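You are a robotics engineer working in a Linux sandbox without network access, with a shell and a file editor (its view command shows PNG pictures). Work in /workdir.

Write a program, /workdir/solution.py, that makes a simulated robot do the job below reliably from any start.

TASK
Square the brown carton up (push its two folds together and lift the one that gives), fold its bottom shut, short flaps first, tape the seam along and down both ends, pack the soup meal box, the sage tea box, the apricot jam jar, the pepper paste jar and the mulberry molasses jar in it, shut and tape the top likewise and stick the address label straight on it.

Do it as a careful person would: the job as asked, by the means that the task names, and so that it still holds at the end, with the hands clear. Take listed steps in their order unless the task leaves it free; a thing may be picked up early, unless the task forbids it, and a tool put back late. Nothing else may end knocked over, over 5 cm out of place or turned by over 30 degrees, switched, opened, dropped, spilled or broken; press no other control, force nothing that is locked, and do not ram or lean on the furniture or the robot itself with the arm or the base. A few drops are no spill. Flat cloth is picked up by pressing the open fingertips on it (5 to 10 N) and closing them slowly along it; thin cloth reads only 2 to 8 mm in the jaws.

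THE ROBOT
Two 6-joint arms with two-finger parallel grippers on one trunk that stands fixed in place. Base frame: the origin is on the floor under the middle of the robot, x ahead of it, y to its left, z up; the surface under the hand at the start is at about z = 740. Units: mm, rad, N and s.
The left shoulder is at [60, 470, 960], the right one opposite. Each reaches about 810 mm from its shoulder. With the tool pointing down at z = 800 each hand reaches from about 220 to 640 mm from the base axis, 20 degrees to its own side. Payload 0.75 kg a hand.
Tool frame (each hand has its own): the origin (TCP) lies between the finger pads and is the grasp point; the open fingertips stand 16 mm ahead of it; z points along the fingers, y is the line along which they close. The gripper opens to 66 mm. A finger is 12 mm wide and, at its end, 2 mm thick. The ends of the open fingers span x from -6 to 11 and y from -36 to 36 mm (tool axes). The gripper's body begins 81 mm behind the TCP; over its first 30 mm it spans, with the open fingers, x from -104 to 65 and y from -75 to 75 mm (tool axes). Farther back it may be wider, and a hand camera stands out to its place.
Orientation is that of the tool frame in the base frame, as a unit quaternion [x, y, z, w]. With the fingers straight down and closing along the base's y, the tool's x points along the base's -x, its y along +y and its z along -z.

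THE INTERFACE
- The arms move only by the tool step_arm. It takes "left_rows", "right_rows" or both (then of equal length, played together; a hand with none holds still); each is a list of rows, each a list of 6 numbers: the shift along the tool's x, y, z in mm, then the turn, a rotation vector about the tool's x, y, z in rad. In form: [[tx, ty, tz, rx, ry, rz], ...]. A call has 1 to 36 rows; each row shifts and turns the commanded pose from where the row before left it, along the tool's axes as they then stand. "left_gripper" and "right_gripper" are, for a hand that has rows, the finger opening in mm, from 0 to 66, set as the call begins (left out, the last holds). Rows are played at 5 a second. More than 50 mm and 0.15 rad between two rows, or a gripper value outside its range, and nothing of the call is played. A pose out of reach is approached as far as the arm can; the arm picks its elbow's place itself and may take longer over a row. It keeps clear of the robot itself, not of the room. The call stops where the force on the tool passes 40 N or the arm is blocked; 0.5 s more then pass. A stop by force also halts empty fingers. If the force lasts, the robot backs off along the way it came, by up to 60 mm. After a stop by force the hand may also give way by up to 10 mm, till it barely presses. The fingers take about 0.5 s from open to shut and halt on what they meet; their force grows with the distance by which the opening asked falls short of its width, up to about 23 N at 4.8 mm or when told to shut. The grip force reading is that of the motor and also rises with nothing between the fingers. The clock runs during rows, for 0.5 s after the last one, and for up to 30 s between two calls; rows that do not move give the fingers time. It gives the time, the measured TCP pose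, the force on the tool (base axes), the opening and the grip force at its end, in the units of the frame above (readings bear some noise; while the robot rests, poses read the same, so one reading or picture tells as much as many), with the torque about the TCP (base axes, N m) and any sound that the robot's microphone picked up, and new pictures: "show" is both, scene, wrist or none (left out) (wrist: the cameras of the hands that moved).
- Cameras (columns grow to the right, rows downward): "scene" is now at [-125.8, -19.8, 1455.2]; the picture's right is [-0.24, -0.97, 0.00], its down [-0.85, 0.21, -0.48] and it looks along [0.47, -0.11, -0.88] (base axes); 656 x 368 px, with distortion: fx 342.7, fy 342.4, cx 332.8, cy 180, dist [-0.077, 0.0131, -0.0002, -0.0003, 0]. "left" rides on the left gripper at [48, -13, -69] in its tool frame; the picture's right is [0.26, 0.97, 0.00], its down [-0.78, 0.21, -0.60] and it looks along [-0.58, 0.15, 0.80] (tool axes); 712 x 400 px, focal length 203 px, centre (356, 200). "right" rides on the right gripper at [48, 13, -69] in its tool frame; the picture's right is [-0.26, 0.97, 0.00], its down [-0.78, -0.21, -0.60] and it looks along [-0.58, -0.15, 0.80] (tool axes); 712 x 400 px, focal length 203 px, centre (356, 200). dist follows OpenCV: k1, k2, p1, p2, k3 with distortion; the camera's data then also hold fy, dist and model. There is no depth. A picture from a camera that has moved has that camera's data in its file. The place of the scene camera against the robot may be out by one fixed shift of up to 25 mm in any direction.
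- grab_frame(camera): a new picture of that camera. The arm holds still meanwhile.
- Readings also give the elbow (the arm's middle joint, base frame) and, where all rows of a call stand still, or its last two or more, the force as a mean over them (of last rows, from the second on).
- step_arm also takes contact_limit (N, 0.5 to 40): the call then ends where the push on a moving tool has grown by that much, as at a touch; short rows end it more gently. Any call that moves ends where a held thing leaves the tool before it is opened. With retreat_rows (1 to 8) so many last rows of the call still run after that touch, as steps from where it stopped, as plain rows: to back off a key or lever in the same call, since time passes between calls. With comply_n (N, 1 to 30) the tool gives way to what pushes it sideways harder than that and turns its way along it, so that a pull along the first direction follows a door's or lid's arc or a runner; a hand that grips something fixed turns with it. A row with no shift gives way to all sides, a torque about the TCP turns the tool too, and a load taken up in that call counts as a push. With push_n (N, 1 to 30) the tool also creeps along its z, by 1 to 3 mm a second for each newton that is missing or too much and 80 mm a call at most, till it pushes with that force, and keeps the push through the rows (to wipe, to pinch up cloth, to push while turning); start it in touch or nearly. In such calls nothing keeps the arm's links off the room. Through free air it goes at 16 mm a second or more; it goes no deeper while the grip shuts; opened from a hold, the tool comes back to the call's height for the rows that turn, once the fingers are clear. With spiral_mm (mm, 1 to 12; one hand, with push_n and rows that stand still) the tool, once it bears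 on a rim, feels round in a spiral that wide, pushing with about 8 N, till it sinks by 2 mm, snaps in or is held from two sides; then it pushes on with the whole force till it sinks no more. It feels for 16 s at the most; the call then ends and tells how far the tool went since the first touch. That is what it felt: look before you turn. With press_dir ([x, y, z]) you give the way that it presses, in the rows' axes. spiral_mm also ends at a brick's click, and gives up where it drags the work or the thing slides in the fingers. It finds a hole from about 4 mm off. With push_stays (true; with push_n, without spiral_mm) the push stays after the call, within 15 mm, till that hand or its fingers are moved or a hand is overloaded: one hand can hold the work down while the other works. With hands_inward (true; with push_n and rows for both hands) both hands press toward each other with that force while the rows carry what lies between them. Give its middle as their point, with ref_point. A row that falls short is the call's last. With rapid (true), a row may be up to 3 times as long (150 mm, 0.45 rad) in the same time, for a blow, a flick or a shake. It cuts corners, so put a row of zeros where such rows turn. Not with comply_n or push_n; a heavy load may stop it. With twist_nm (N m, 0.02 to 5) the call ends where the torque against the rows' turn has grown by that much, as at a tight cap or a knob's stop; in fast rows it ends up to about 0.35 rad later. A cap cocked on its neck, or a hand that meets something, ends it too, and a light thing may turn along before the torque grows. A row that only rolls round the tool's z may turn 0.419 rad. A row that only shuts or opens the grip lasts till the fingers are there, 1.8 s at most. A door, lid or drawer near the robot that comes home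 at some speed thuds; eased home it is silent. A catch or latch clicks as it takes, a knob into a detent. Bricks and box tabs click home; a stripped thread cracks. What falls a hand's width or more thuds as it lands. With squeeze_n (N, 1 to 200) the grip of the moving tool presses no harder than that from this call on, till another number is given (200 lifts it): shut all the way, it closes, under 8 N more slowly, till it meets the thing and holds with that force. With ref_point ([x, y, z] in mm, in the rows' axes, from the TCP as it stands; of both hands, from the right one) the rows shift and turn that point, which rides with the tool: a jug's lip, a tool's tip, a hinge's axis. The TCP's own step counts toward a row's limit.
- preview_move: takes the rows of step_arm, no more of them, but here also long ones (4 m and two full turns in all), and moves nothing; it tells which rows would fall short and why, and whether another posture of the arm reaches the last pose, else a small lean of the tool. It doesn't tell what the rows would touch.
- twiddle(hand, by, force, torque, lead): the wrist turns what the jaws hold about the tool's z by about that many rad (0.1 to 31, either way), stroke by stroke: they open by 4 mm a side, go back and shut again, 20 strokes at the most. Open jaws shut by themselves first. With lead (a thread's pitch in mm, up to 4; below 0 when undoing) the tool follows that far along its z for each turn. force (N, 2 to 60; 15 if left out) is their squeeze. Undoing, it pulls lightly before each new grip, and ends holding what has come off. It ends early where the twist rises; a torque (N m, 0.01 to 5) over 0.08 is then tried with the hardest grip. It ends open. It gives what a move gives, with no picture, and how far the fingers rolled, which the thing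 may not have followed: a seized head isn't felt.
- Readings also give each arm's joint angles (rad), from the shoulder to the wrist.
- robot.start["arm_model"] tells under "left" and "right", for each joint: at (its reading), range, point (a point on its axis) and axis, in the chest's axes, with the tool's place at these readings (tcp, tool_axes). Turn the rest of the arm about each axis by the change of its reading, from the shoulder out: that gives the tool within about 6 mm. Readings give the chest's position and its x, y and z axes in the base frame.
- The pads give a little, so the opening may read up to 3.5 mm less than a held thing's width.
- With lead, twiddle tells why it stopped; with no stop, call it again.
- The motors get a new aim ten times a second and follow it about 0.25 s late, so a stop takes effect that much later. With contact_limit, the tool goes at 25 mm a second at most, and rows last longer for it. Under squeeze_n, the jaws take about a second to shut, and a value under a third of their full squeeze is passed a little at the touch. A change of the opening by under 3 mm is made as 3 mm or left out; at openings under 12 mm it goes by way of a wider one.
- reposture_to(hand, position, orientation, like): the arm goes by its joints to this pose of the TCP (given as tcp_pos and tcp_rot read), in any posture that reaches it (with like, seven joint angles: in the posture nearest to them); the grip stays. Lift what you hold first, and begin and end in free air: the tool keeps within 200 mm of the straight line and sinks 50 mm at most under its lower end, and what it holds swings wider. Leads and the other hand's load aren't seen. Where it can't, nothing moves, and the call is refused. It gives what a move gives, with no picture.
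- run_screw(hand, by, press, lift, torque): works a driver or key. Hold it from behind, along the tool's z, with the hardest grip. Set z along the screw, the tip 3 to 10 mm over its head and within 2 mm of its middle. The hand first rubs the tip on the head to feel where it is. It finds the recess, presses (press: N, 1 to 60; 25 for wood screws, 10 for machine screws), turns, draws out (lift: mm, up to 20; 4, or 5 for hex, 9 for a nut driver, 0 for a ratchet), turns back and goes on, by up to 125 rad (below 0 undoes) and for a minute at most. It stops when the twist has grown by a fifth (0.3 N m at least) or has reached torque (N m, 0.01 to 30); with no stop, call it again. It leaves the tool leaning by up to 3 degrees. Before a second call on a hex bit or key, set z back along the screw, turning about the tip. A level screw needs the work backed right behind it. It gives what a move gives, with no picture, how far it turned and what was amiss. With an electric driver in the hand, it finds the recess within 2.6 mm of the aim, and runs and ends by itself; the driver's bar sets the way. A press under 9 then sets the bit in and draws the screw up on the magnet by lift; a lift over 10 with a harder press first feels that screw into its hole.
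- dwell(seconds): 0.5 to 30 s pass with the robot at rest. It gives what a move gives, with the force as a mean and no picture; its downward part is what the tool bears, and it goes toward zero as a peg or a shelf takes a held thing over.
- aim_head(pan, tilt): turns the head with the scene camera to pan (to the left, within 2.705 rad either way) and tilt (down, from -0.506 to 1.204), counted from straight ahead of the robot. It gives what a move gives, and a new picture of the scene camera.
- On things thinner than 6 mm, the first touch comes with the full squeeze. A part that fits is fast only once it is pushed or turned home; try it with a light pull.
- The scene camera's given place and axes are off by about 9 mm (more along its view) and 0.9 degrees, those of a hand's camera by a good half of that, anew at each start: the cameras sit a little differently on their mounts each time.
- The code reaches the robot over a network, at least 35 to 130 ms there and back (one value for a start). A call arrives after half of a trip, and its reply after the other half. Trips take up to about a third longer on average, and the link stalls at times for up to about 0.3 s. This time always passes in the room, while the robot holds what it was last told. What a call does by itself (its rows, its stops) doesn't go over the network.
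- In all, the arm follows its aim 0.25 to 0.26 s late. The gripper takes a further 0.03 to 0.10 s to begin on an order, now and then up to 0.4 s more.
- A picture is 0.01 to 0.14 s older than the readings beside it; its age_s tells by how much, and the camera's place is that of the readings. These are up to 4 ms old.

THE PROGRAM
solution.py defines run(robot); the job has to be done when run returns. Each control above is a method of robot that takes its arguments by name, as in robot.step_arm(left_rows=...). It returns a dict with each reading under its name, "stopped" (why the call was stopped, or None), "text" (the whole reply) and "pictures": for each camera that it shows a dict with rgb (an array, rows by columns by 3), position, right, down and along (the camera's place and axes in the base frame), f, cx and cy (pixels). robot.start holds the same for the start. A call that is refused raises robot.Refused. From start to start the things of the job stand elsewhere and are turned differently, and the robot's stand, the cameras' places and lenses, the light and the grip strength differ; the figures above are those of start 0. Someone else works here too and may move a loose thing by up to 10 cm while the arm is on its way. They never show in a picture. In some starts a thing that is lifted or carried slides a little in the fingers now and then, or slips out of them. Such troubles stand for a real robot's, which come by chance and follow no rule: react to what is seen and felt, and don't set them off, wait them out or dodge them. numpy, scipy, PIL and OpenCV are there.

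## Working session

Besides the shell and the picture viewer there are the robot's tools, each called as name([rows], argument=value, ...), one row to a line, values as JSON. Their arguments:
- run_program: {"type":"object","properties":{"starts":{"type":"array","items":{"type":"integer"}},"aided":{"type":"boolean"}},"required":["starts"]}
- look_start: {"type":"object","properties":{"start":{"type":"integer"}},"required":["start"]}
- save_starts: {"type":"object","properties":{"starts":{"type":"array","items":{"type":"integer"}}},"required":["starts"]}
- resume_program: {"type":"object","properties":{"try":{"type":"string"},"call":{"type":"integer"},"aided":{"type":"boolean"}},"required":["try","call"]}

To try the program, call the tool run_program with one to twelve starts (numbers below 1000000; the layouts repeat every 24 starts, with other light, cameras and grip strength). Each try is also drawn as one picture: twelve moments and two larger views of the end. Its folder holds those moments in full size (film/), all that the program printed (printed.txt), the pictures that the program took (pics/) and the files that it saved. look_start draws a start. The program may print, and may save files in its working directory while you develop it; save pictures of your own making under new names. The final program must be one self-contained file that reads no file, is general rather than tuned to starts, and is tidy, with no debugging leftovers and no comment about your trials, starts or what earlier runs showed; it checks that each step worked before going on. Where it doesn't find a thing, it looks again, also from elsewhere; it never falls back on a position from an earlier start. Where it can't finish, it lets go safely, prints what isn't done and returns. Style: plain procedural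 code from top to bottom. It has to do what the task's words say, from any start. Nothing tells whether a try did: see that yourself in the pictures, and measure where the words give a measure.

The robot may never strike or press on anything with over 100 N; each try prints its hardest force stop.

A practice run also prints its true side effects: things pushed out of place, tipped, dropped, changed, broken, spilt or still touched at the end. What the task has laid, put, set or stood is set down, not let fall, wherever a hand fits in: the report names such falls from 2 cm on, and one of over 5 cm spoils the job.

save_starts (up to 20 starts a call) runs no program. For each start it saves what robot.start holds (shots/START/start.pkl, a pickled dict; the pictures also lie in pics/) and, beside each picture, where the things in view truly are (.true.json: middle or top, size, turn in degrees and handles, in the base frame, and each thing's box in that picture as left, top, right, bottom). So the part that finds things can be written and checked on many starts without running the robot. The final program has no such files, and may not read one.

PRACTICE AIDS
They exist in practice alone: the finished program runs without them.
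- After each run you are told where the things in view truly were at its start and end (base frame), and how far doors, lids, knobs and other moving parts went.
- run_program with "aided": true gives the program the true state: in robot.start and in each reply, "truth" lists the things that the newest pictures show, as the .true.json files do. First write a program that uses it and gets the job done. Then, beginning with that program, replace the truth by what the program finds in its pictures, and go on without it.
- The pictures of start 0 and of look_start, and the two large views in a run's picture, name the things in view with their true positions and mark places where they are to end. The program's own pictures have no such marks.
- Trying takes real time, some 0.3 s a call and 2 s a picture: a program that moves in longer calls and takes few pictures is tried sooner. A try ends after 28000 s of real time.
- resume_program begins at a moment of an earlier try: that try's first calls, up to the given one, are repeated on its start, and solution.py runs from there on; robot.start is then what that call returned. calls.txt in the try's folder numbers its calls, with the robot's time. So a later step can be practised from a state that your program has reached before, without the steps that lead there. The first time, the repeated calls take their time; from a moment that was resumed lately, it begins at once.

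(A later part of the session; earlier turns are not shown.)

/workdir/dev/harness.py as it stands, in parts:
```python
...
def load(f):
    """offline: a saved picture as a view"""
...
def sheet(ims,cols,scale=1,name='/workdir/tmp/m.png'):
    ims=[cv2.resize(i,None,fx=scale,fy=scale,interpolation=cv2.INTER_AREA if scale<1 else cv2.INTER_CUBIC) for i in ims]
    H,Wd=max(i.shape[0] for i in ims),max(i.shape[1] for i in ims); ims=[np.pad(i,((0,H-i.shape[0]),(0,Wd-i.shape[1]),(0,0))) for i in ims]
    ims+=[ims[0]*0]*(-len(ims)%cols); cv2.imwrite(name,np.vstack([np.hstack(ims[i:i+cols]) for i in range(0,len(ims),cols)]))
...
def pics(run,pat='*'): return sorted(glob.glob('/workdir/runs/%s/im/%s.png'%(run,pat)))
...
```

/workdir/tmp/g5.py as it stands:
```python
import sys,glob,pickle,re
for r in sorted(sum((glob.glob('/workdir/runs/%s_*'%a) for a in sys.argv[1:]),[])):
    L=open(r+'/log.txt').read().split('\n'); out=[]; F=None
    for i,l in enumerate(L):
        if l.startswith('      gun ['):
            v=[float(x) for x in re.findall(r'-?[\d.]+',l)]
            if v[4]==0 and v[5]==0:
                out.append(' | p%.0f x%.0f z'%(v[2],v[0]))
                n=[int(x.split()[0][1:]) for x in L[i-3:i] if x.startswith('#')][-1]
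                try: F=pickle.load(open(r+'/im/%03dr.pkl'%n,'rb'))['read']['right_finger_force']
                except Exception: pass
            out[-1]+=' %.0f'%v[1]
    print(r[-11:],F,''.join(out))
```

run_program(starts=[33,48,49,51,52,53], aided=true)

```text
start 33: the program ran to its end; ended at 1247 s after 615 calls; force stops 1, the hardest at 40 N; side effects: none; picture: runs/153_start33/film.png
truly, at the start (base frame, mm): brown carton middle [445.0, -75.0, 742.0], turned -90.0 degrees; soup meal box middle [422.0, 96.0, 754.0], turned 0.0 degrees; brown carton inside top [400.0, -75.0, 818.0], turned -90.0 degrees; sage tea box middle [455.0, 210.0, 753.0], turned -90.0 degrees; apricot jam jar middle [349.0, 120.0, 770.0], turned 83.0 degrees; pepper paste jar middle [490.0, 285.0, 770.0], turned 82.0 degrees; mulberry molasses jar middle [343.0, 239.0, 770.0], turned -113.0 degrees; address label middle [570.0, 135.0, 815.0], turned -90.0 degrees; label feeder middle [596.0, 135.0, 777.0], turned -90.0 degrees; brown carton left bottom flap middle [360.0, -40.0, 748.0], turned to 0.0 degrees (shut 90.0, open 0.0); brown carton front bottom flap middle [356.0, -75.0, 742.0], turned to 0.0 degrees (shut 90.0, open 0.0); brown carton left wall middle [445.0, -40.0, 748.0], turned to 2.0 degrees (shut 90.0, open 0.0); brown carton back bottom flap middle [356.0, -225.0, 751.0], turned to 0.0 degrees (shut 90.0, open 0.0); brown carton left top flap middle [530.0, -40.0, 748.0], turned to 0.0 degrees (shut 90.0, open 0.0); brown carton back wall middle [445.0, -225.0, 751.0], turned to 178.0 degrees (shut 90.0, open 0.0); brown carton front top flap middle [534.0, -75.0, 742.0], turned to 0.0 degrees (shut 90.0, open 0.0)
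truly, at the end (base frame, mm): brown carton middle [432.0, -178.0, 792.0], turned -90.0 degrees; address label middle [387.0, -175.0, 845.0], turned -180.0 degrees; brown carton right top flap middle [354.0, -252.0, 839.0], turned to 90.0 degrees (shut 90.0, open 0.0); brown carton right wall middle [355.0, -291.0, 792.0], turned to 89.1 degrees (shut 90.0, open 0.0); red tape gun middle [476.0, -454.0, 769.0], turned 10.0 degrees; brown carton back top flap middle [316.0, -180.0, 843.0], turned to 90.3 degrees (shut 90.0, open 0.0)
truly, parts that move: brown carton left bottom flap turns from 90 (shut) to 0 (open) degrees: 0 at the start, 0 to 108.6 on the way, 89.7 at the end; brown carton front bottom flap turns from 90 (shut) to 0 (open) degrees: 0 at the start, -0.5 to 90.3 on the way, 90 at the end; brown carton left wall turns from 90 (shut) to 0 (open) degrees: 2 at the start, 2 to 135 on the way, 89.1 at the end; brown carton back bottom flap turns from 90 (shut) to 0 (open) degrees: 0 at the start, -15.4 to 90.3 on the way, 90 at the end; brown carton left top flap turns from 90 (shut) to 0 (open) degrees: 0 at the start, -103.4 to 105.7 on the way, 90 at the end; brown carton back wall turns from 90 (shut) to 0 (open) degrees: 178 at the start, 45 to 178 on the way, 90.9 at the end; brown carton front top flap turns from 90 (shut) to 0 (open) degrees: 0 at the start, -96.7 to 90.3 on the way, 90.3 at the end; brown carton back top flap turns from 90 (shut) to 0 (open) degrees: 0 at the start, -95.3 to 90.3 on the way, 90.3 at the end
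#144 square_up.push l[329  64 757] F[ 1 -1  0] w0 r[ 334 -346  757] F[ 0  1 -1] w66 STOP stopped in row 5 (right hand): the force on the tool passed its limit 
#210 fold_short_flaps.both l[ 310 -115  934] F[-2  3  2] w26 r[ 315 -281  937] F[-2  0  2] w23 STOP stopped in row 3 (left hand): the held thing left the tool; the comman
get_ready 3 calibrate 48 survey 49 clear_goods 112 square_up 186 stand_bottom_up 198 fold_shut 236 tape 297 turn_over 315 stand_top_up 327 spread_flaps 349 pack 368 pack 387 pack 409 pack 428 pack 448 push_carton 455 fold_shut 503 tape 564 stick_label 612

start 48: the program ran to its end; ended at 1289 s after 675 calls; force stops 3, the hardest at 53 N; side effects: none; picture: runs/153_start48/film.png
truly, at the start (base frame, mm): brown carton middle [395.0, -225.0, 742.0], turned -90.0 degrees; soup meal box middle [424.0, 32.0, 754.0], turned -46.0 degrees; brown carton inside top [350.0, -225.0, 818.0], turned -90.0 degrees; sage tea box middle [385.0, 181.0, 753.0], turned 118.0 degrees; apricot jam jar middle [268.0, 204.0, 770.0], turned 156.0 degrees; pepper paste jar middle [531.0, 94.0, 770.0], turned 77.0 degrees; mulberry molasses jar middle [290.0, 120.0, 770.0], turned -90.0 degrees; address label middle [520.0, -15.0, 815.0], turned -90.0 degrees; brown carton left wall middle [395.0, -190.0, 748.0], turned to 2.0 degrees (shut 90.0, open 0.0); brown carton left bottom flap middle [310.0, -190.0, 748.0], turned to 0.0 degrees (shut 90.0, open 0.0); brown carton front bottom flap middle [306.0, -225.0, 742.0], turned to 0.0 degrees (shut 90.0, open 0.0); brown carton left top flap middle [480.0, -190.0, 748.0], turned to 0.0 degrees (shut 90.0, open 0.0); brown carton front top flap middle [484.0, -225.0, 742.0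], turned to 0.0 degrees (shut 90.0, open 0.0); brown carton back wall middle [395.0, -375.0, 751.0], turned to 178.0 degrees (shut 90.0, open 0.0); brown carton back bottom flap middle [306.0, -375.0, 751.0], turned to 0.0 degrees (shut 90.0, open 0.0); brown carton back top flap middle [484.0, -375.0, 751.0], turned to 0.0 degrees (shut 90.0, open 0.0)
truly, at the end (base frame, mm): brown carton middle [444.0, -149.0, 792.0], turned -80.0 degrees; address label middle [520.0, -15.0, 815.0], turned -90.0 degrees; red tape gun middle [433.0, -380.0, 806.0], turned -74.0 degrees; brown carton right top flap middle [380.0, -236.0, 839.0], turned to 90.0 degrees (shut 90.0, open 0.0); brown carton right wall middle [387.0, -273.0, 792.0], turned to 89.2 degrees (shut 90.0, open 0.0)
truly, parts that move: brown carton left wall turns from 90 (shut) to 0 (open) degrees: 2 at the start, 2 to 135.1 on the way, 89.2 at the end; brown carton left bottom flap turns from 90 (shut) to 0 (open) degrees: 0 at the start, 0 to 105.9 on the way, 89.7 at the end; brown carton front bottom flap turns from 90 (shut) to 0 (open) degrees: 0 at the start, -0.3 to 90.3 on the way, 90 at the end; brown carton left top flap turns from 90 (shut) to 0 (open) degrees: 0 at the start, -104.5 to 108.9 on the way, 90 at the end; brown carton front top flap turns from 90 (shut) to 0 (open) degrees: 0 at the start, -99.7 to 90.3 on the way, 90.3 at the end; brown carton back wall turns from 90 (shut) to 0 (open) degrees: 178 at the start, 45 to 178 on the way, 90.8 at the end; brown carton back bottom flap turns from 90 (shut) to 0 (open) degrees: 0 at the start, -15.6 to 90.3 on the way, 90 at the end; brown carton back top flap turns from 90 (shut) to 0 (open) degrees: 0 at the start, -94.1 to 90.3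 on the way, 90.3 at the end
#237 fold_short_flaps.both l[ 308 -111  934] F[-2  3  1] w26 r[ 314 -276  936] F[-2 -1  1] w27 STOP stopped in row 4 (left hand): the held thing left the tool; the comman
#238 fold_short_flaps.both l[ 308 -111  935] F[-1  4  1] w26 r[ 313 -276  936] F[-1  0  0] w27 STOP stopped in row 4 (left hand): the held thing left the tool; the comman
#506 fold_short_flaps.both l[306 -96 861] F[-1  3  2] w26 r[ 304 -262  860] F[-1 -2  1] w25 STOP stopped in row 4 (right hand): the held thing left the tool; the comma
#576 tape.put_gun_back r[ 454 -515 1148] F[ 1  0 -1] w0 heard: thud STOP stopped in row 13 (right hand): the held thing left the tool; the comm
#662 tape.take_gun r[ 414 -378  836] F[0 0 3] w66 STOP stopped in row 20 (right hand): the force on the tool passed its limit
#663 tape.take_gun r[ 421 -375  835] F[-1  1  1] w66 STOP stopped in row 5 (right hand): the force on the tool passed its limit 
#664 tape.take_gun r[ 428 -372  833] F[ 1 -1  5] w64 STOP stopped in row 3 (right hand): the force on the tool passed its limit 
FAILED tape Trouble('the tape gun cannot be picked up') [('tape', 205), ('take_gun', 48)]
get_ready 3 calibrate 48 survey 49 clear_goods 155 square_up 213 stand_bottom_up 225 fold_shut 264 tape 325 turn_over 343 stand_top_up 355 spread_flaps 377 pack 396 pack 415 pack 434 pack 456 pack 476 push_carton 483 fold_shut 532 failed 672

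start 49: the program ran to its end; ended at 1185 s after 584 calls; force stops 0; side effects: none; picture: runs/153_start49/film.png
truly, at the start (base frame, mm): brown carton middle [395.0, -125.0, 742.0], turned -90.0 degrees; soup meal box middle [389.0, 46.0, 754.0], turned 100.0 degrees; brown carton inside top [350.0, -125.0, 818.0], turned -90.0 degrees; sage tea box middle [405.0, 160.0, 753.0], turned -90.0 degrees; apricot jam jar middle [375.0, 254.0, 770.0], turned 74.0 degrees; pepper paste jar middle [564.0, -27.0, 770.0], turned -94.0 degrees; mulberry molasses jar middle [284.0, 251.0, 770.0], turned -175.0 degrees; address label middle [520.0, 85.0, 815.0], turned -90.0 degrees; brown carton left bottom flap middle [310.0, -90.0, 748.0], turned to 0.0 degrees (shut 90.0, open 0.0); brown carton front bottom flap middle [306.0, -125.0, 742.0], turned to 0.0 degrees (shut 90.0, open 0.0); brown carton left wall middle [395.0, -90.0, 748.0], turned to 2.0 degrees (shut 90.0, open 0.0); label feeder middle [546.0, 85.0, 777.0], turned -90.0 degrees; brown carton back bottom flap middle [306.0, -275.0, 751.0], turned to 0.0 degrees (shut 90.0, open 0.0); brown carton back wall middle [395.0, -275.0, 751.0], turned to 178.0 degrees (shut 90.0, open 0.0); brown carton left top flap middle [480.0, -90.0, 748.0], turned to 0.0 degrees (shut 90.0, open 0.0); brown carton front top flap middle [484.0, -125.0, 742.0], turned to 0.0 degrees (shut 90.0, open 0.0)
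truly, at the end (base frame, mm): brown carton middle [432.0, -168.0, 792.0], turned -86.0 degrees; address label middle [386.0, -165.0, 845.0], turned -176.0 degrees; red tape gun middle [424.0, -508.0, 769.0], turned 9.0 degrees; brown carton right top flap middle [360.0, -247.0, 839.0], turned to 90.0 degrees (shut 90.0, open 0.0); brown carton right wall middle [362.0, -285.0, 792.0], turned to 89.9 degrees (shut 90.0, open 0.0); brown carton back top flap middle [317.0, -176.0, 843.0], turned to 90.3 degrees (shut 90.0, open 0.0)
truly, parts that move: brown carton left bottom flap turns from 90 (shut) to 0 (open) degrees: 0 at the start, 0 to 110 on the way, 89.7 at the end; brown carton front bottom flap turns from 90 (shut) to 0 (open) degrees: 0 at the start, 0 to 90.3 on the way, 90 at the end; brown carton left wall turns from 90 (shut) to 0 (open) degrees: 2 at the start, 2 to 135.1 on the way, 89.9 at the end; brown carton back bottom flap turns from 90 (shut) to 0 (open) degrees: 0 at the start, -17.7 to 90.3 on the way, 90 at the end; brown carton back wall turns from 90 (shut) to 0 (open) degrees: 178 at the start, 45 to 178 on the way, 90.1 at the end; brown carton left top flap turns from 90 (shut) to 0 (open) degrees: 0 at the start, -104.7 to 109.7 on the way, 90 at the end; brown carton front top flap turns from 90 (shut) to 0 (open) degrees: 0 at the start, -101.2 to 90.3 on the way, 90.3 at the end; brown carton back top flap turns from 90 (shut) to 0 (open) degrees: 0 at the start, -99 to 90.3 on the way, 90.3 at the end
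#181 fold_short_flaps.both l[ 307 -109  937] F[0 1 0] w24 r[ 311 -275  937] F[-1 -2  1] w25 STOP stopped in row 3 (right hand): the held thing left the tool; the comma
get_ready 3 calibrate 48 survey 49 clear_goods 115 square_up 157 stand_bottom_up 169 fold_shut 207 tape 269 turn_over 287 stand_top_up 299 spread_flaps 321 pack 341 pack 361 pack 381 pack 400 pack 420 push_carton 427 fold_shut 474 tape 535 stick_label 582

start 51: the program ran to its end; ended at 1202 s after 579 calls; force stops 0; side effects: none; picture: runs/153_start51/film.png
truly, at the start (base frame, mm): brown carton middle [474.0, -195.0, 742.0], turned -121.0 degrees; soup meal box middle [485.0, 230.0, 754.0], turned 58.0 degrees; brown carton inside top [436.0, -172.0, 818.0], turned -121.0 degrees; sage tea box middle [405.0, 124.0, 753.0], turned -106.0 degrees; apricot jam jar middle [323.0, -24.0, 770.0], turned -71.0 degrees; pepper paste jar middle [474.0, 19.0, 770.0], turned 57.0 degrees; mulberry molasses jar middle [321.0, 260.0, 770.0], turned -96.0 degrees; address label middle [595.0, 72.0, 815.0], turned -61.0 degrees; brown carton front bottom flap middle [398.0, -150.0, 742.0], turned to 0.0 degrees (shut 90.0, open 0.0); brown carton left bottom flap middle [419.0, -122.0, 748.0], turned to 0.0 degrees (shut 90.0, open 0.0); label feeder middle [617.0, 85.0, 777.0], turned -61.0 degrees; brown carton back bottom flap middle [321.0, -279.0, 751.0], turned to 0.0 degrees (shut 90.0, open 0.0); brown carton left wall middle [492.0, -165.0, 748.0], turned to 2.0 degrees (shut 90.0, open 0.0); brown carton back wall middle [398.0, -324.0, 751.0], turned to 178.0 degrees (shut 90.0, open 0.0); brown carton left top flap middle [565.0, -208.0, 748.0], turned to 0.0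 degrees (shut 90.0, open 0.0); brown carton front top flap middle [551.0, -240.0, 742.0], turned to 0.0 degrees (shut 90.0, open 0.0)
truly, at the end (base frame, mm): brown carton middle [431.0, -176.0, 792.0], turned -89.0 degrees; address label middle [385.0, -177.0, 845.0], turned -180.0 degrees; brown carton right top flap middle [355.0, -251.0, 839.0], turned to 90.0 degrees (shut 90.0, open 0.0); brown carton right wall middle [355.0, -289.0, 792.0], turned to 90.0 degrees (shut 90.0, open 0.0); red tape gun middle [486.0, -554.0, 769.0], turned 8.0 degrees; brown carton back top flap middle [315.0, -178.0, 843.0], turned to 90.3 degrees (shut 90.0, open 0.0)
truly, parts that move: brown carton front bottom flap turns from 90 (shut) to 0 (open) degrees: 0 at the start, 0 to 90.3 on the way, 90 at the end; brown carton left bottom flap turns from 90 (shut) to 0 (open) degrees: 0 at the start, 0 to 93.8 on the way, 89.7 at the end; brown carton back bottom flap turns from 90 (shut) to 0 (open) degrees: 0 at the start, -17.1 to 90.3 on the way, 90 at the end; brown carton left wall turns from 90 (shut) to 0 (open) degrees: 2 at the start, 2 to 135.1 on the way, 90 at the end; brown carton back wall turns from 90 (shut) to 0 (open) degrees: 178 at the start, 45 to 178 on the way, 90 at the end; brown carton left top flap turns from 90 (shut) to 0 (open) degrees: 0 at the start, -102.7 to 100.8 on the way, 90 at the end; brown carton front top flap turns from 90 (shut) to 0 (open) degrees: 0 at the start, -97.1 to 90.3 on the way, 90.2 at the end; brown carton back top flap turns from 90 (shut) to 0 (open) degrees: 0 at the start, -92.1 to 90.3 on the way, 90.3 at the end
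#181 fold_short_flaps.both l[ 308 -110  938] F[0 2 2] w36 r[ 308 -273  942] F[-2 -2  3] w35 STOP stopped in row 4 (right hand): the held thing left the tool; the comma
get_ready 3 calibrate 48 survey 49 clear_goods 102 square_up 159 stand_bottom_up 171 fold_shut 209 tape 270 turn_over 288 stand_top_up 300 spread_flaps 322 pack 341 pack 360 pack 379 pack 398 pack 419 push_carton 426 fold_shut 473 tape 534 stick_label 579

start 52: the program ran to its end; ended at 457 s after 225 calls; force stops 0; side effects: pc carton back bottom is still touched; picture: runs/153_start52/film.png
truly, at the start (base frame, mm): brown carton middle [344.0, -171.0, 742.0], turned -62.0 degrees; soup meal box middle [406.0, 44.0, 754.0], turned -85.0 degrees; brown carton inside top [305.0, -193.0, 818.0], turned -62.0 degrees; sage tea box middle [533.0, 246.0, 753.0], turned -175.0 degrees; apricot jam jar middle [290.0, 29.0, 770.0], turned -85.0 degrees; pepper paste jar middle [372.0, 189.0, 770.0], turned -111.0 degrees; mulberry molasses jar middle [348.0, 314.0, 770.0], turned -172.0 degrees; address label middle [520.0, 62.0, 815.0], turned -112.0 degrees; brown carton back wall middle [415.0, -304.0, 751.0], turned to 178.0 degrees (shut 90.0, open 0.0); brown carton back top flap middle [493.0, -262.0, 751.0], turned to 0.0 degrees (shut 90.0, open 0.0); brown carton front top flap middle [423.0, -129.0, 742.0], turned to 0.0 degrees (shut 90.0, open 0.0); brown carton left wall middle [328.0, -140.0, 748.0], turned to 2.0 degrees (shut 90.0, open 0.0); brown carton left top flap middle [403.0, -100.0, 748.0], turned to 0.0 degrees (shut 90.0, open 0.0); brown carton back bottom flap middle [337.0, -346.0, 751.0], turned to 0.0 degrees (shut 90.0, open 0.0); brown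 carton front bottom flap middle [266.0, -213.0, 742.0], turned to 0.0 degrees (shut 90.0, open 0.0); brown carton left bottom flap middle [253.0, -181.0, 748.0], turned to 0.0 degrees (shut 90.0, open 0.0)
truly, at the end (base frame, mm): brown carton middle [277.0, -202.0, 866.0], turned -87.0 degrees; soup meal box middle [402.0, 431.0, 754.0], turned -119.0 degrees; sage tea box middle [533.0, 246.0, 753.0], turned -175.0 degrees; apricot jam jar middle [500.0, 434.0, 770.0], turned -40.0 degrees; pepper paste jar middle [580.0, 434.0, 770.0], turned -153.0 degrees; mulberry molasses jar middle [348.0, 314.0, 770.0], turned -172.0 degrees; address label middle [520.0, 62.0, 815.0], turned -112.0 degrees; brown carton left bottom flap middle [350.0, -125.0, 913.0], turned to 90.0 degrees (shut 90.0, open 0.0); brown carton front bottom flap middle [315.0, -200.0, 917.0], turned to 90.3 degrees (shut 90.0, open 0.0); brown carton back bottom flap middle [393.0, -197.0, 917.0], turned to 90.3 degrees (shut 90.0, open 0.0); brown carton left wall middle [349.0, -87.0, 866.0], turned to 89.7 degrees (shut 90.0, open 0.0); brown carton right bottom flap middle [358.0, -272.0, 913.0], turned to 90.0 degrees (shut 90.0, open 0.0); brown carton back wall middle [431.0, -195.0, 866.0], turned to 90.3 degrees (shut 90.0, open 0.0); brown carton right wall middle [359.0, -311.0, 866.0], turned to 89.7 degrees (shut 90.0, open 0.0); brown carton left top flap middle [349.0, -87.0, 782.0], turned to 0.0 degrees (shut 90.0, open 0.0); brown carton front top flap middle [277.0, -202.0, 778.0], turned to 0.0 degrees (shut 90.0, open 0.0)
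truly, parts that move: brown carton back wall turns from 90 (shut) to 0 (open) degrees: 178 at the start, 45 to 178 on the way, 90.3 at the end; brown carton back top flap turns from 90 (shut) to 0 (open) degrees: 0 at the start, 0 to 5.9 on the way, 1.7 at the end; brown carton front top flap turns from 90 (shut) to 0 (open) degrees: 0 at the start, -3.3 to 2.5 on the way, 0 at the end; brown carton left wall turns from 90 (shut) to 0 (open) degrees: 2 at the start, 2 to 135.1 on the way, 89.7 at the end; brown carton left top flap turns from 90 (shut) to 0 (open) degrees: 0 at the start, 0 to 0 on the way, 0 at the end; brown carton back bottom flap turns from 90 (shut) to 0 (open) degrees: 0 at the start, -15.9 to 90.3 on the way, 90.3 at the end; brown carton front bottom flap turns from 90 (shut) to 0 (open) degrees: 0 at the start, 0 to 90.3 on the way, 90.3 at the end; brown carton left bottom flap turns from 90 (shut) to 0 (open) degrees: 0 at the start, 0 to 108.9 on the way, 90 at the end
#164 fold_short_flaps.both l[ 303 -118  937] F[0 4 2] w24 r[ 315 -286  936] F[-1 -4  2] w24 STOP stopped in row 4 (left hand): the held thing left the tool; the comman
#224 tape_seam.lead_gun l[ 350 -165  936] F[-2  8  0] w40 r[ 360 -492 1105] F[ 1 -2  1] w0 heard: snap, thud STOP stopped in row 12 (right hand): the held thing left the tool; the comm
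FAILED tape Trouble('the tape gun has run into something') [('tape', 206), ('tape_seam', 149), ('lead_gun', 120)]
get_ready 3 calibrate 48 survey 49 clear_goods 97 square_up 140 stand_bottom_up 152 fold_shut 190 failed 224

start 53: the program ran to its end; ended at 1310 s after 635 calls; force stops 0; side effects: none; picture: runs/153_start53/film.png
truly, at the start (base frame, mm): soup meal box middle [491.0, 46.0, 754.0], turned 113.0 degrees; brown carton inside top [472.0, -200.0, 818.0], turned -84.0 degrees; sage tea box middle [484.0, 156.0, 753.0], turned 14.0 degrees; apricot jam jar middle [357.0, -8.0, 770.0], turned -111.0 degrees; pepper paste jar middle [350.0, 102.0, 770.0], turned -80.0 degrees; mulberry molasses jar middle [326.0, 181.0, 770.0], turned 20.0 degrees; address label middle [595.0, 32.0, 815.0], turned -95.0 degrees; brown carton left bottom flap middle [429.0, -169.0, 748.0], turned to 0.0 degrees (shut 90.0, open 0.0); brown carton front bottom flap middle [428.0, -205.0, 742.0], turned to 0.0 degrees (shut 90.0, open 0.0); brown carton back bottom flap middle [443.0, -354.0, 751.0], turned to 0.0 degrees (shut 90.0, open 0.0); brown carton left wall middle [513.0, -161.0, 748.0], turned to 2.0 degrees (shut 90.0, open 0.0); brown carton back wall middle [532.0, -345.0, 751.0], turned to 178.0 degrees (shut 90.0, open 0.0); brown carton left top flap middle [598.0, -152.0, 748.0], turned to 0.0 degrees (shut 90.0, open 0.0); brown carton front top flap middle [605.0, -187.0, 742.0], turned to 0.0 degrees (shut 90.0, open 0.0); brown carton back top flap middle [620.0, -336.0, 751.0], turned to 0.0 degrees (shut 90.0, open 0.0); label feeder middle [621.0, 30.0, 777.0], turned -95.0 degrees
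truly, at the end (base frame, mm): brown carton middle [430.0, -175.0, 792.0], turned -89.0 degrees; address label middle [382.0, -171.0, 845.0], turned -179.0 degrees; brown carton right top flap middle [354.0, -250.0, 839.0], turned to 90.0 degrees (shut 90.0, open 0.0); brown carton right wall middle [354.0, -288.0, 792.0], turned to 89.5 degrees (shut 90.0, open 0.0); red tape gun middle [474.0, -551.0, 769.0], turned 10.0 degrees; brown carton back top flap middle [315.0, -177.0, 843.0], turned to 90.3 degrees (shut 90.0, open 0.0)
truly, parts that move: brown carton left bottom flap turns from 90 (shut) to 0 (open) degrees: 0 at the start, 0 to 106.2 on the way, 89.7 at the end; brown carton front bottom flap turns from 90 (shut) to 0 (open) degrees: 0 at the start, -0.4 to 90.3 on the way, 90 at the end; brown carton back bottom flap turns from 90 (shut) to 0 (open) degrees: 0 at the start, -15.2 to 90.3 on the way, 90 at the end; brown carton left wall turns from 90 (shut) to 0 (open) degrees: 2 at the start, 2 to 135.1 on the way, 89.5 at the end; brown carton back wall turns from 90 (shut) to 0 (open) degrees: 178 at the start, 45 to 178 on the way, 90.5 at the end; brown carton left top flap turns from 90 (shut) to 0 (open) degrees: 0 at the start, -102.3 to 107.2 on the way, 90 at the end; brown carton front top flap turns from 90 (shut) to 0 (open) degrees: 0 at the start, -103 to 90.3 on the way, 90.3 at the end; brown carton back top flap turns from 90 (shut) to 0 (open) degrees: 0 at the start, -94.5 to 90.3 on the way, 90.3 at the end
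#226 fold_short_flaps.both l[ 308 -111  939] F[-1  3  2] w36 r[ 309 -274  942] F[-3 -1  2] w34 STOP stopped in row 4 (left hand): the held thing left the tool; the comman
#495 fold_short_flaps.both l[309 -96 860] F[-1  3  2] w26 r[ 307 -262  860] F[-2 -1  1] w25 STOP stopped in row 4 (left hand): the held thing left the tool; the comman
get_ready 3 calibrate 48 survey 49 clear_goods 145 square_up 204 stand_bottom_up 216 fold_shut 254 tape 315 turn_over 333 stand_top_up 345 spread_flaps 367 pack 387 pack 407 pack 426 pack 445 pack 465 push_carton 472 fold_shut 520 tape 581 stick_label 632
```

```bash
cd /workdir; python3 tmp/g5.py 153; for a in "48 548 577" "52 198 225"; do set -- $a; echo "-- $1"; sed -n "/^#$2 /,/^#$3 /p" runs/153_start$1/log.txt | grep -v "lag\|look" | sed 's/  */ /g; s/\[ /[/g; s/l\[[^r]*w[0-9]* r/r/; s/tape_seam.//' | cut -c1-110; grep -A1 "^\(576\|575\|224\|223\) " runs/153_start$1/calls.txt | grep -v "^--" | cut -c1-20 | tr '\n' ' '; done
```

```text
153_start33 25.8  | p16 x-3 z 1 -0 3 4 | p17 x-3 z 3 1 3 4
153_start48 21.8  | p16 x-0 z 4 5 7 6 | p14 x0 z 4 3 5 6
153_start49 32.1  | p15 x-0 z 2 1 4 5 | p14 x-1 z 3 4 5 7
153_start51 32.4  | p18 x-4 z -0 6 6 7 | p18 x-3 z -2 6 9 8
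153_start52 32.2  | p20 x-5 z -1 -1 2
153_start53 26.5  | p17 x-3 z 1 1 4 6 | p17 x-3 z 1 1 2 4
-- 48
#548 hold_shut.set_grip l[208 -111 935] F[0 6 1] w40
#549 hold_shut l[253 -141 889] F[-2 10 2] w40
#550 hold_shut l[276 -141 860] F[1 -1 26] w40
 share 0.96
 carton [349. -184. -1.] skew 2 [89. 90. 50. 90.] cerr ?
#552 lead_gun r[348 -91 1071] F[-4 -7 -9] w22
#553 line_up.lead_gun r[348 -54 1034] F[-5 -8 -7] w22
 gun [0.1 2.6 14. 0.4 -3.7 -3.8] 0.52
#556 lead_gun r[343 -78 1073] F[6 9 -1] w22 heard: rip, rip
#557 line_up.lead_gun r[367 -126 1140] F[0 0 -8] w22
 gun [0.2 5.2 14.2 0.8 -4.8 -2.4] 0.62
#560 lead_gun r[344 -159 1086] F[5 4 2] w22
#561 lead_gun r[341 -156 1087] F[-2 -3 5] w22 heard: rip
#562 lead_gun r[332 -363 1065] F[4 3 8] w23 heard: rip, rip, rip, rip, rip, rip
#563 lead_gun r[331 -427 1048] F[2 1 8] w23 heard: rip
#564 tape.l[341 -146 861] F[1 0 3] w40
#565 lead_gun r[331 -428 1048] F[0 -2 8] w23
#566 lead_gun r[333 -500 1020] F[-3 4 -5] w22
#567 line_up.lead_gun r[340 -500 991] F[0 -1 -2] w22
 gun [-0.9 6.2 14. -0.2 -0.2 -1. ] 0.40
#570 lead_gun r[337 -484 959] F[0 -10 -1] w24 heard: rip, rip, snap, rip
#571 lead_gun r[335 -459 980] F[2 -9 -5] w24
#572 lead_gun r[335 -442 994] F[-1 -8 -7] w24 heard: snap
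#573 lead_gun r[341 -454 1149] F[-6 0 -8] w23
#574 lift_off l[299 -113 930] F[3 -10 -2] w40
#575 travel.swing l[229 539 1080] F[2 -1 4] w40
#576 tape.put_gun_back r[454 -515 1148] F[1 0 -1] w0 heard: thud STOP stopped in row 13 (right hand): the held
#577 tape.put_gun_back r[424 -619 951] F[6 -2 0] w0
223 387.5 s step_arm 224 388.9 s step_arm 225 390.9 s repostur 575 1145.0 s repostu 576 1148.6 s step_ar 577 1156.5 s step_ar -- 52
#198 tape.take_gun r[570 -498 1006] F[-8 1 -6] w22
#199 tape.take_gun r[590 -496 1005] F[-9 1 -6] w22
#200 take_gun.set_grip r[591 -496 1005] F[-6 0 -6] w22
#201 tape.take_gun r[379 -481 1201] F[0 -1 -7] w22
 gun [-4.9 -0.8 20.5 0.3 0. 0. ] 0.43
 share 0.92
 carton [356. -201. 3.] skew -0 [53. 88. 53. 88.] cerr ?
#205 travel.swing l[216 -141 1010] F[-1 11 -1] w0
#206 hold_shut.set_grip l[217 -141 1010] F[0 6 0] w40
#207 hold_shut l[265 -167 965] F[-2 12 0] w40
#208 hold_shut l[285 -167 935] F[0 -2 26] w40
 share 0.82
 carton [359. -204. 3.] skew 0 [90. 90. 53. 90.] cerr [3.6 -1.8 0.2]
#210 lead_gun r[348 -109 1141] F[-3 -5 -8] w22
#211 line_up.lead_gun r[346 -74 1105] F[-4 -8 -8] w22
 gun [-3.4 -0.9 19. 0.2 -3. 0. ] 0.67
#214 lead_gun r[344 -97 1145] F[6 8 2] w22 heard: rip, rip
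#215 line_up.lead_gun r[370 -146 1216] F[-5 -4 -10] w22
 gun [-3.9 2.3 19.8 0.8 -4.3 -0.3] 0.71
#218 lead_gun r[348 -180 1160] F[4 4 2] w22
#219 lead_gun r[345 -176 1159] F[-2 -2 3] w22 heard: rip
#220 lead_gun r[351 -377 1139] F[2 3 8] w23 heard: rip, rip, rip, rip, rip
#221 lead_gun r[357 -445 1122] F[-1 2 8] w23 heard: rip
#222 tape.l[349 -168 937] F[0 -3 4] w40
#223 lead_gun r[356 -445 1121] F[0 -1 7] w23
#224 lead_gun r[360 -492 1105] F[1 -2 1] w0 heard: snap, thud STOP stopped in row 12 (right hand): the held th
FAILED tape Trouble('the tape gun has run into something') [('tape', 206), (', 149), ('lead_gun', 120)]
== failed: call 224
223 452.9 s step_arm 224 456.3 s step_arm 225 456.5 s grab_fra 
```

```bash
cd /workdir && python3 - <<'E'
import sys; sys.path.insert(0,'/workdir/dev')
from harness import *
print([os.path.basename(f) for f in pics('153_start48','[56]*')][-16:])
fs=[pics('153_start52','*s')[-1]]+[min(pics('153_start48','*s'),key=lambda f:abs(int(os.path.basename(f)[:-5])-k)) for k in (582,680)]+[pics('149_start33','*s')[-1]]
ims=[cv2.imread(f)[40:290,220:600] for f in fs]; sheet(ims,2,1.7)
for f in fs:
    d=pickle.load(open(f[:-4]+'.pkl','rb')); print(f[-22:],[{k:t[k] for k in t if k in('centre','yaw','tilt','handles')} for t in d['truth'] if 'gun' in t['name']])
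E
```

```text
['635r.png', '645r.png', '647s.png', '648s.png', '649s.png', '650s.png', '651s.png', '655r.png', '657s.png', '658s.png', '659s.png', '660s.png', '661s.png', '670r.png', '672s.png', '673s.png']
53_start52/im/225s.png []
53_start48/im/582s.png [{'centre': [372.0, -406.0, 806.0], 'yaw': -77.0, 'tilt': 33, 'handles': [[338.0, -329.0, 850.0]]}]
53_start48/im/673s.png [{'centre': [433.0, -380.0, 806.0], 'yaw': -74.0, 'tilt': 32, 'handles': [[394.0, -305.0, 849.0]]}]
49_start33/im/513s.png []
```

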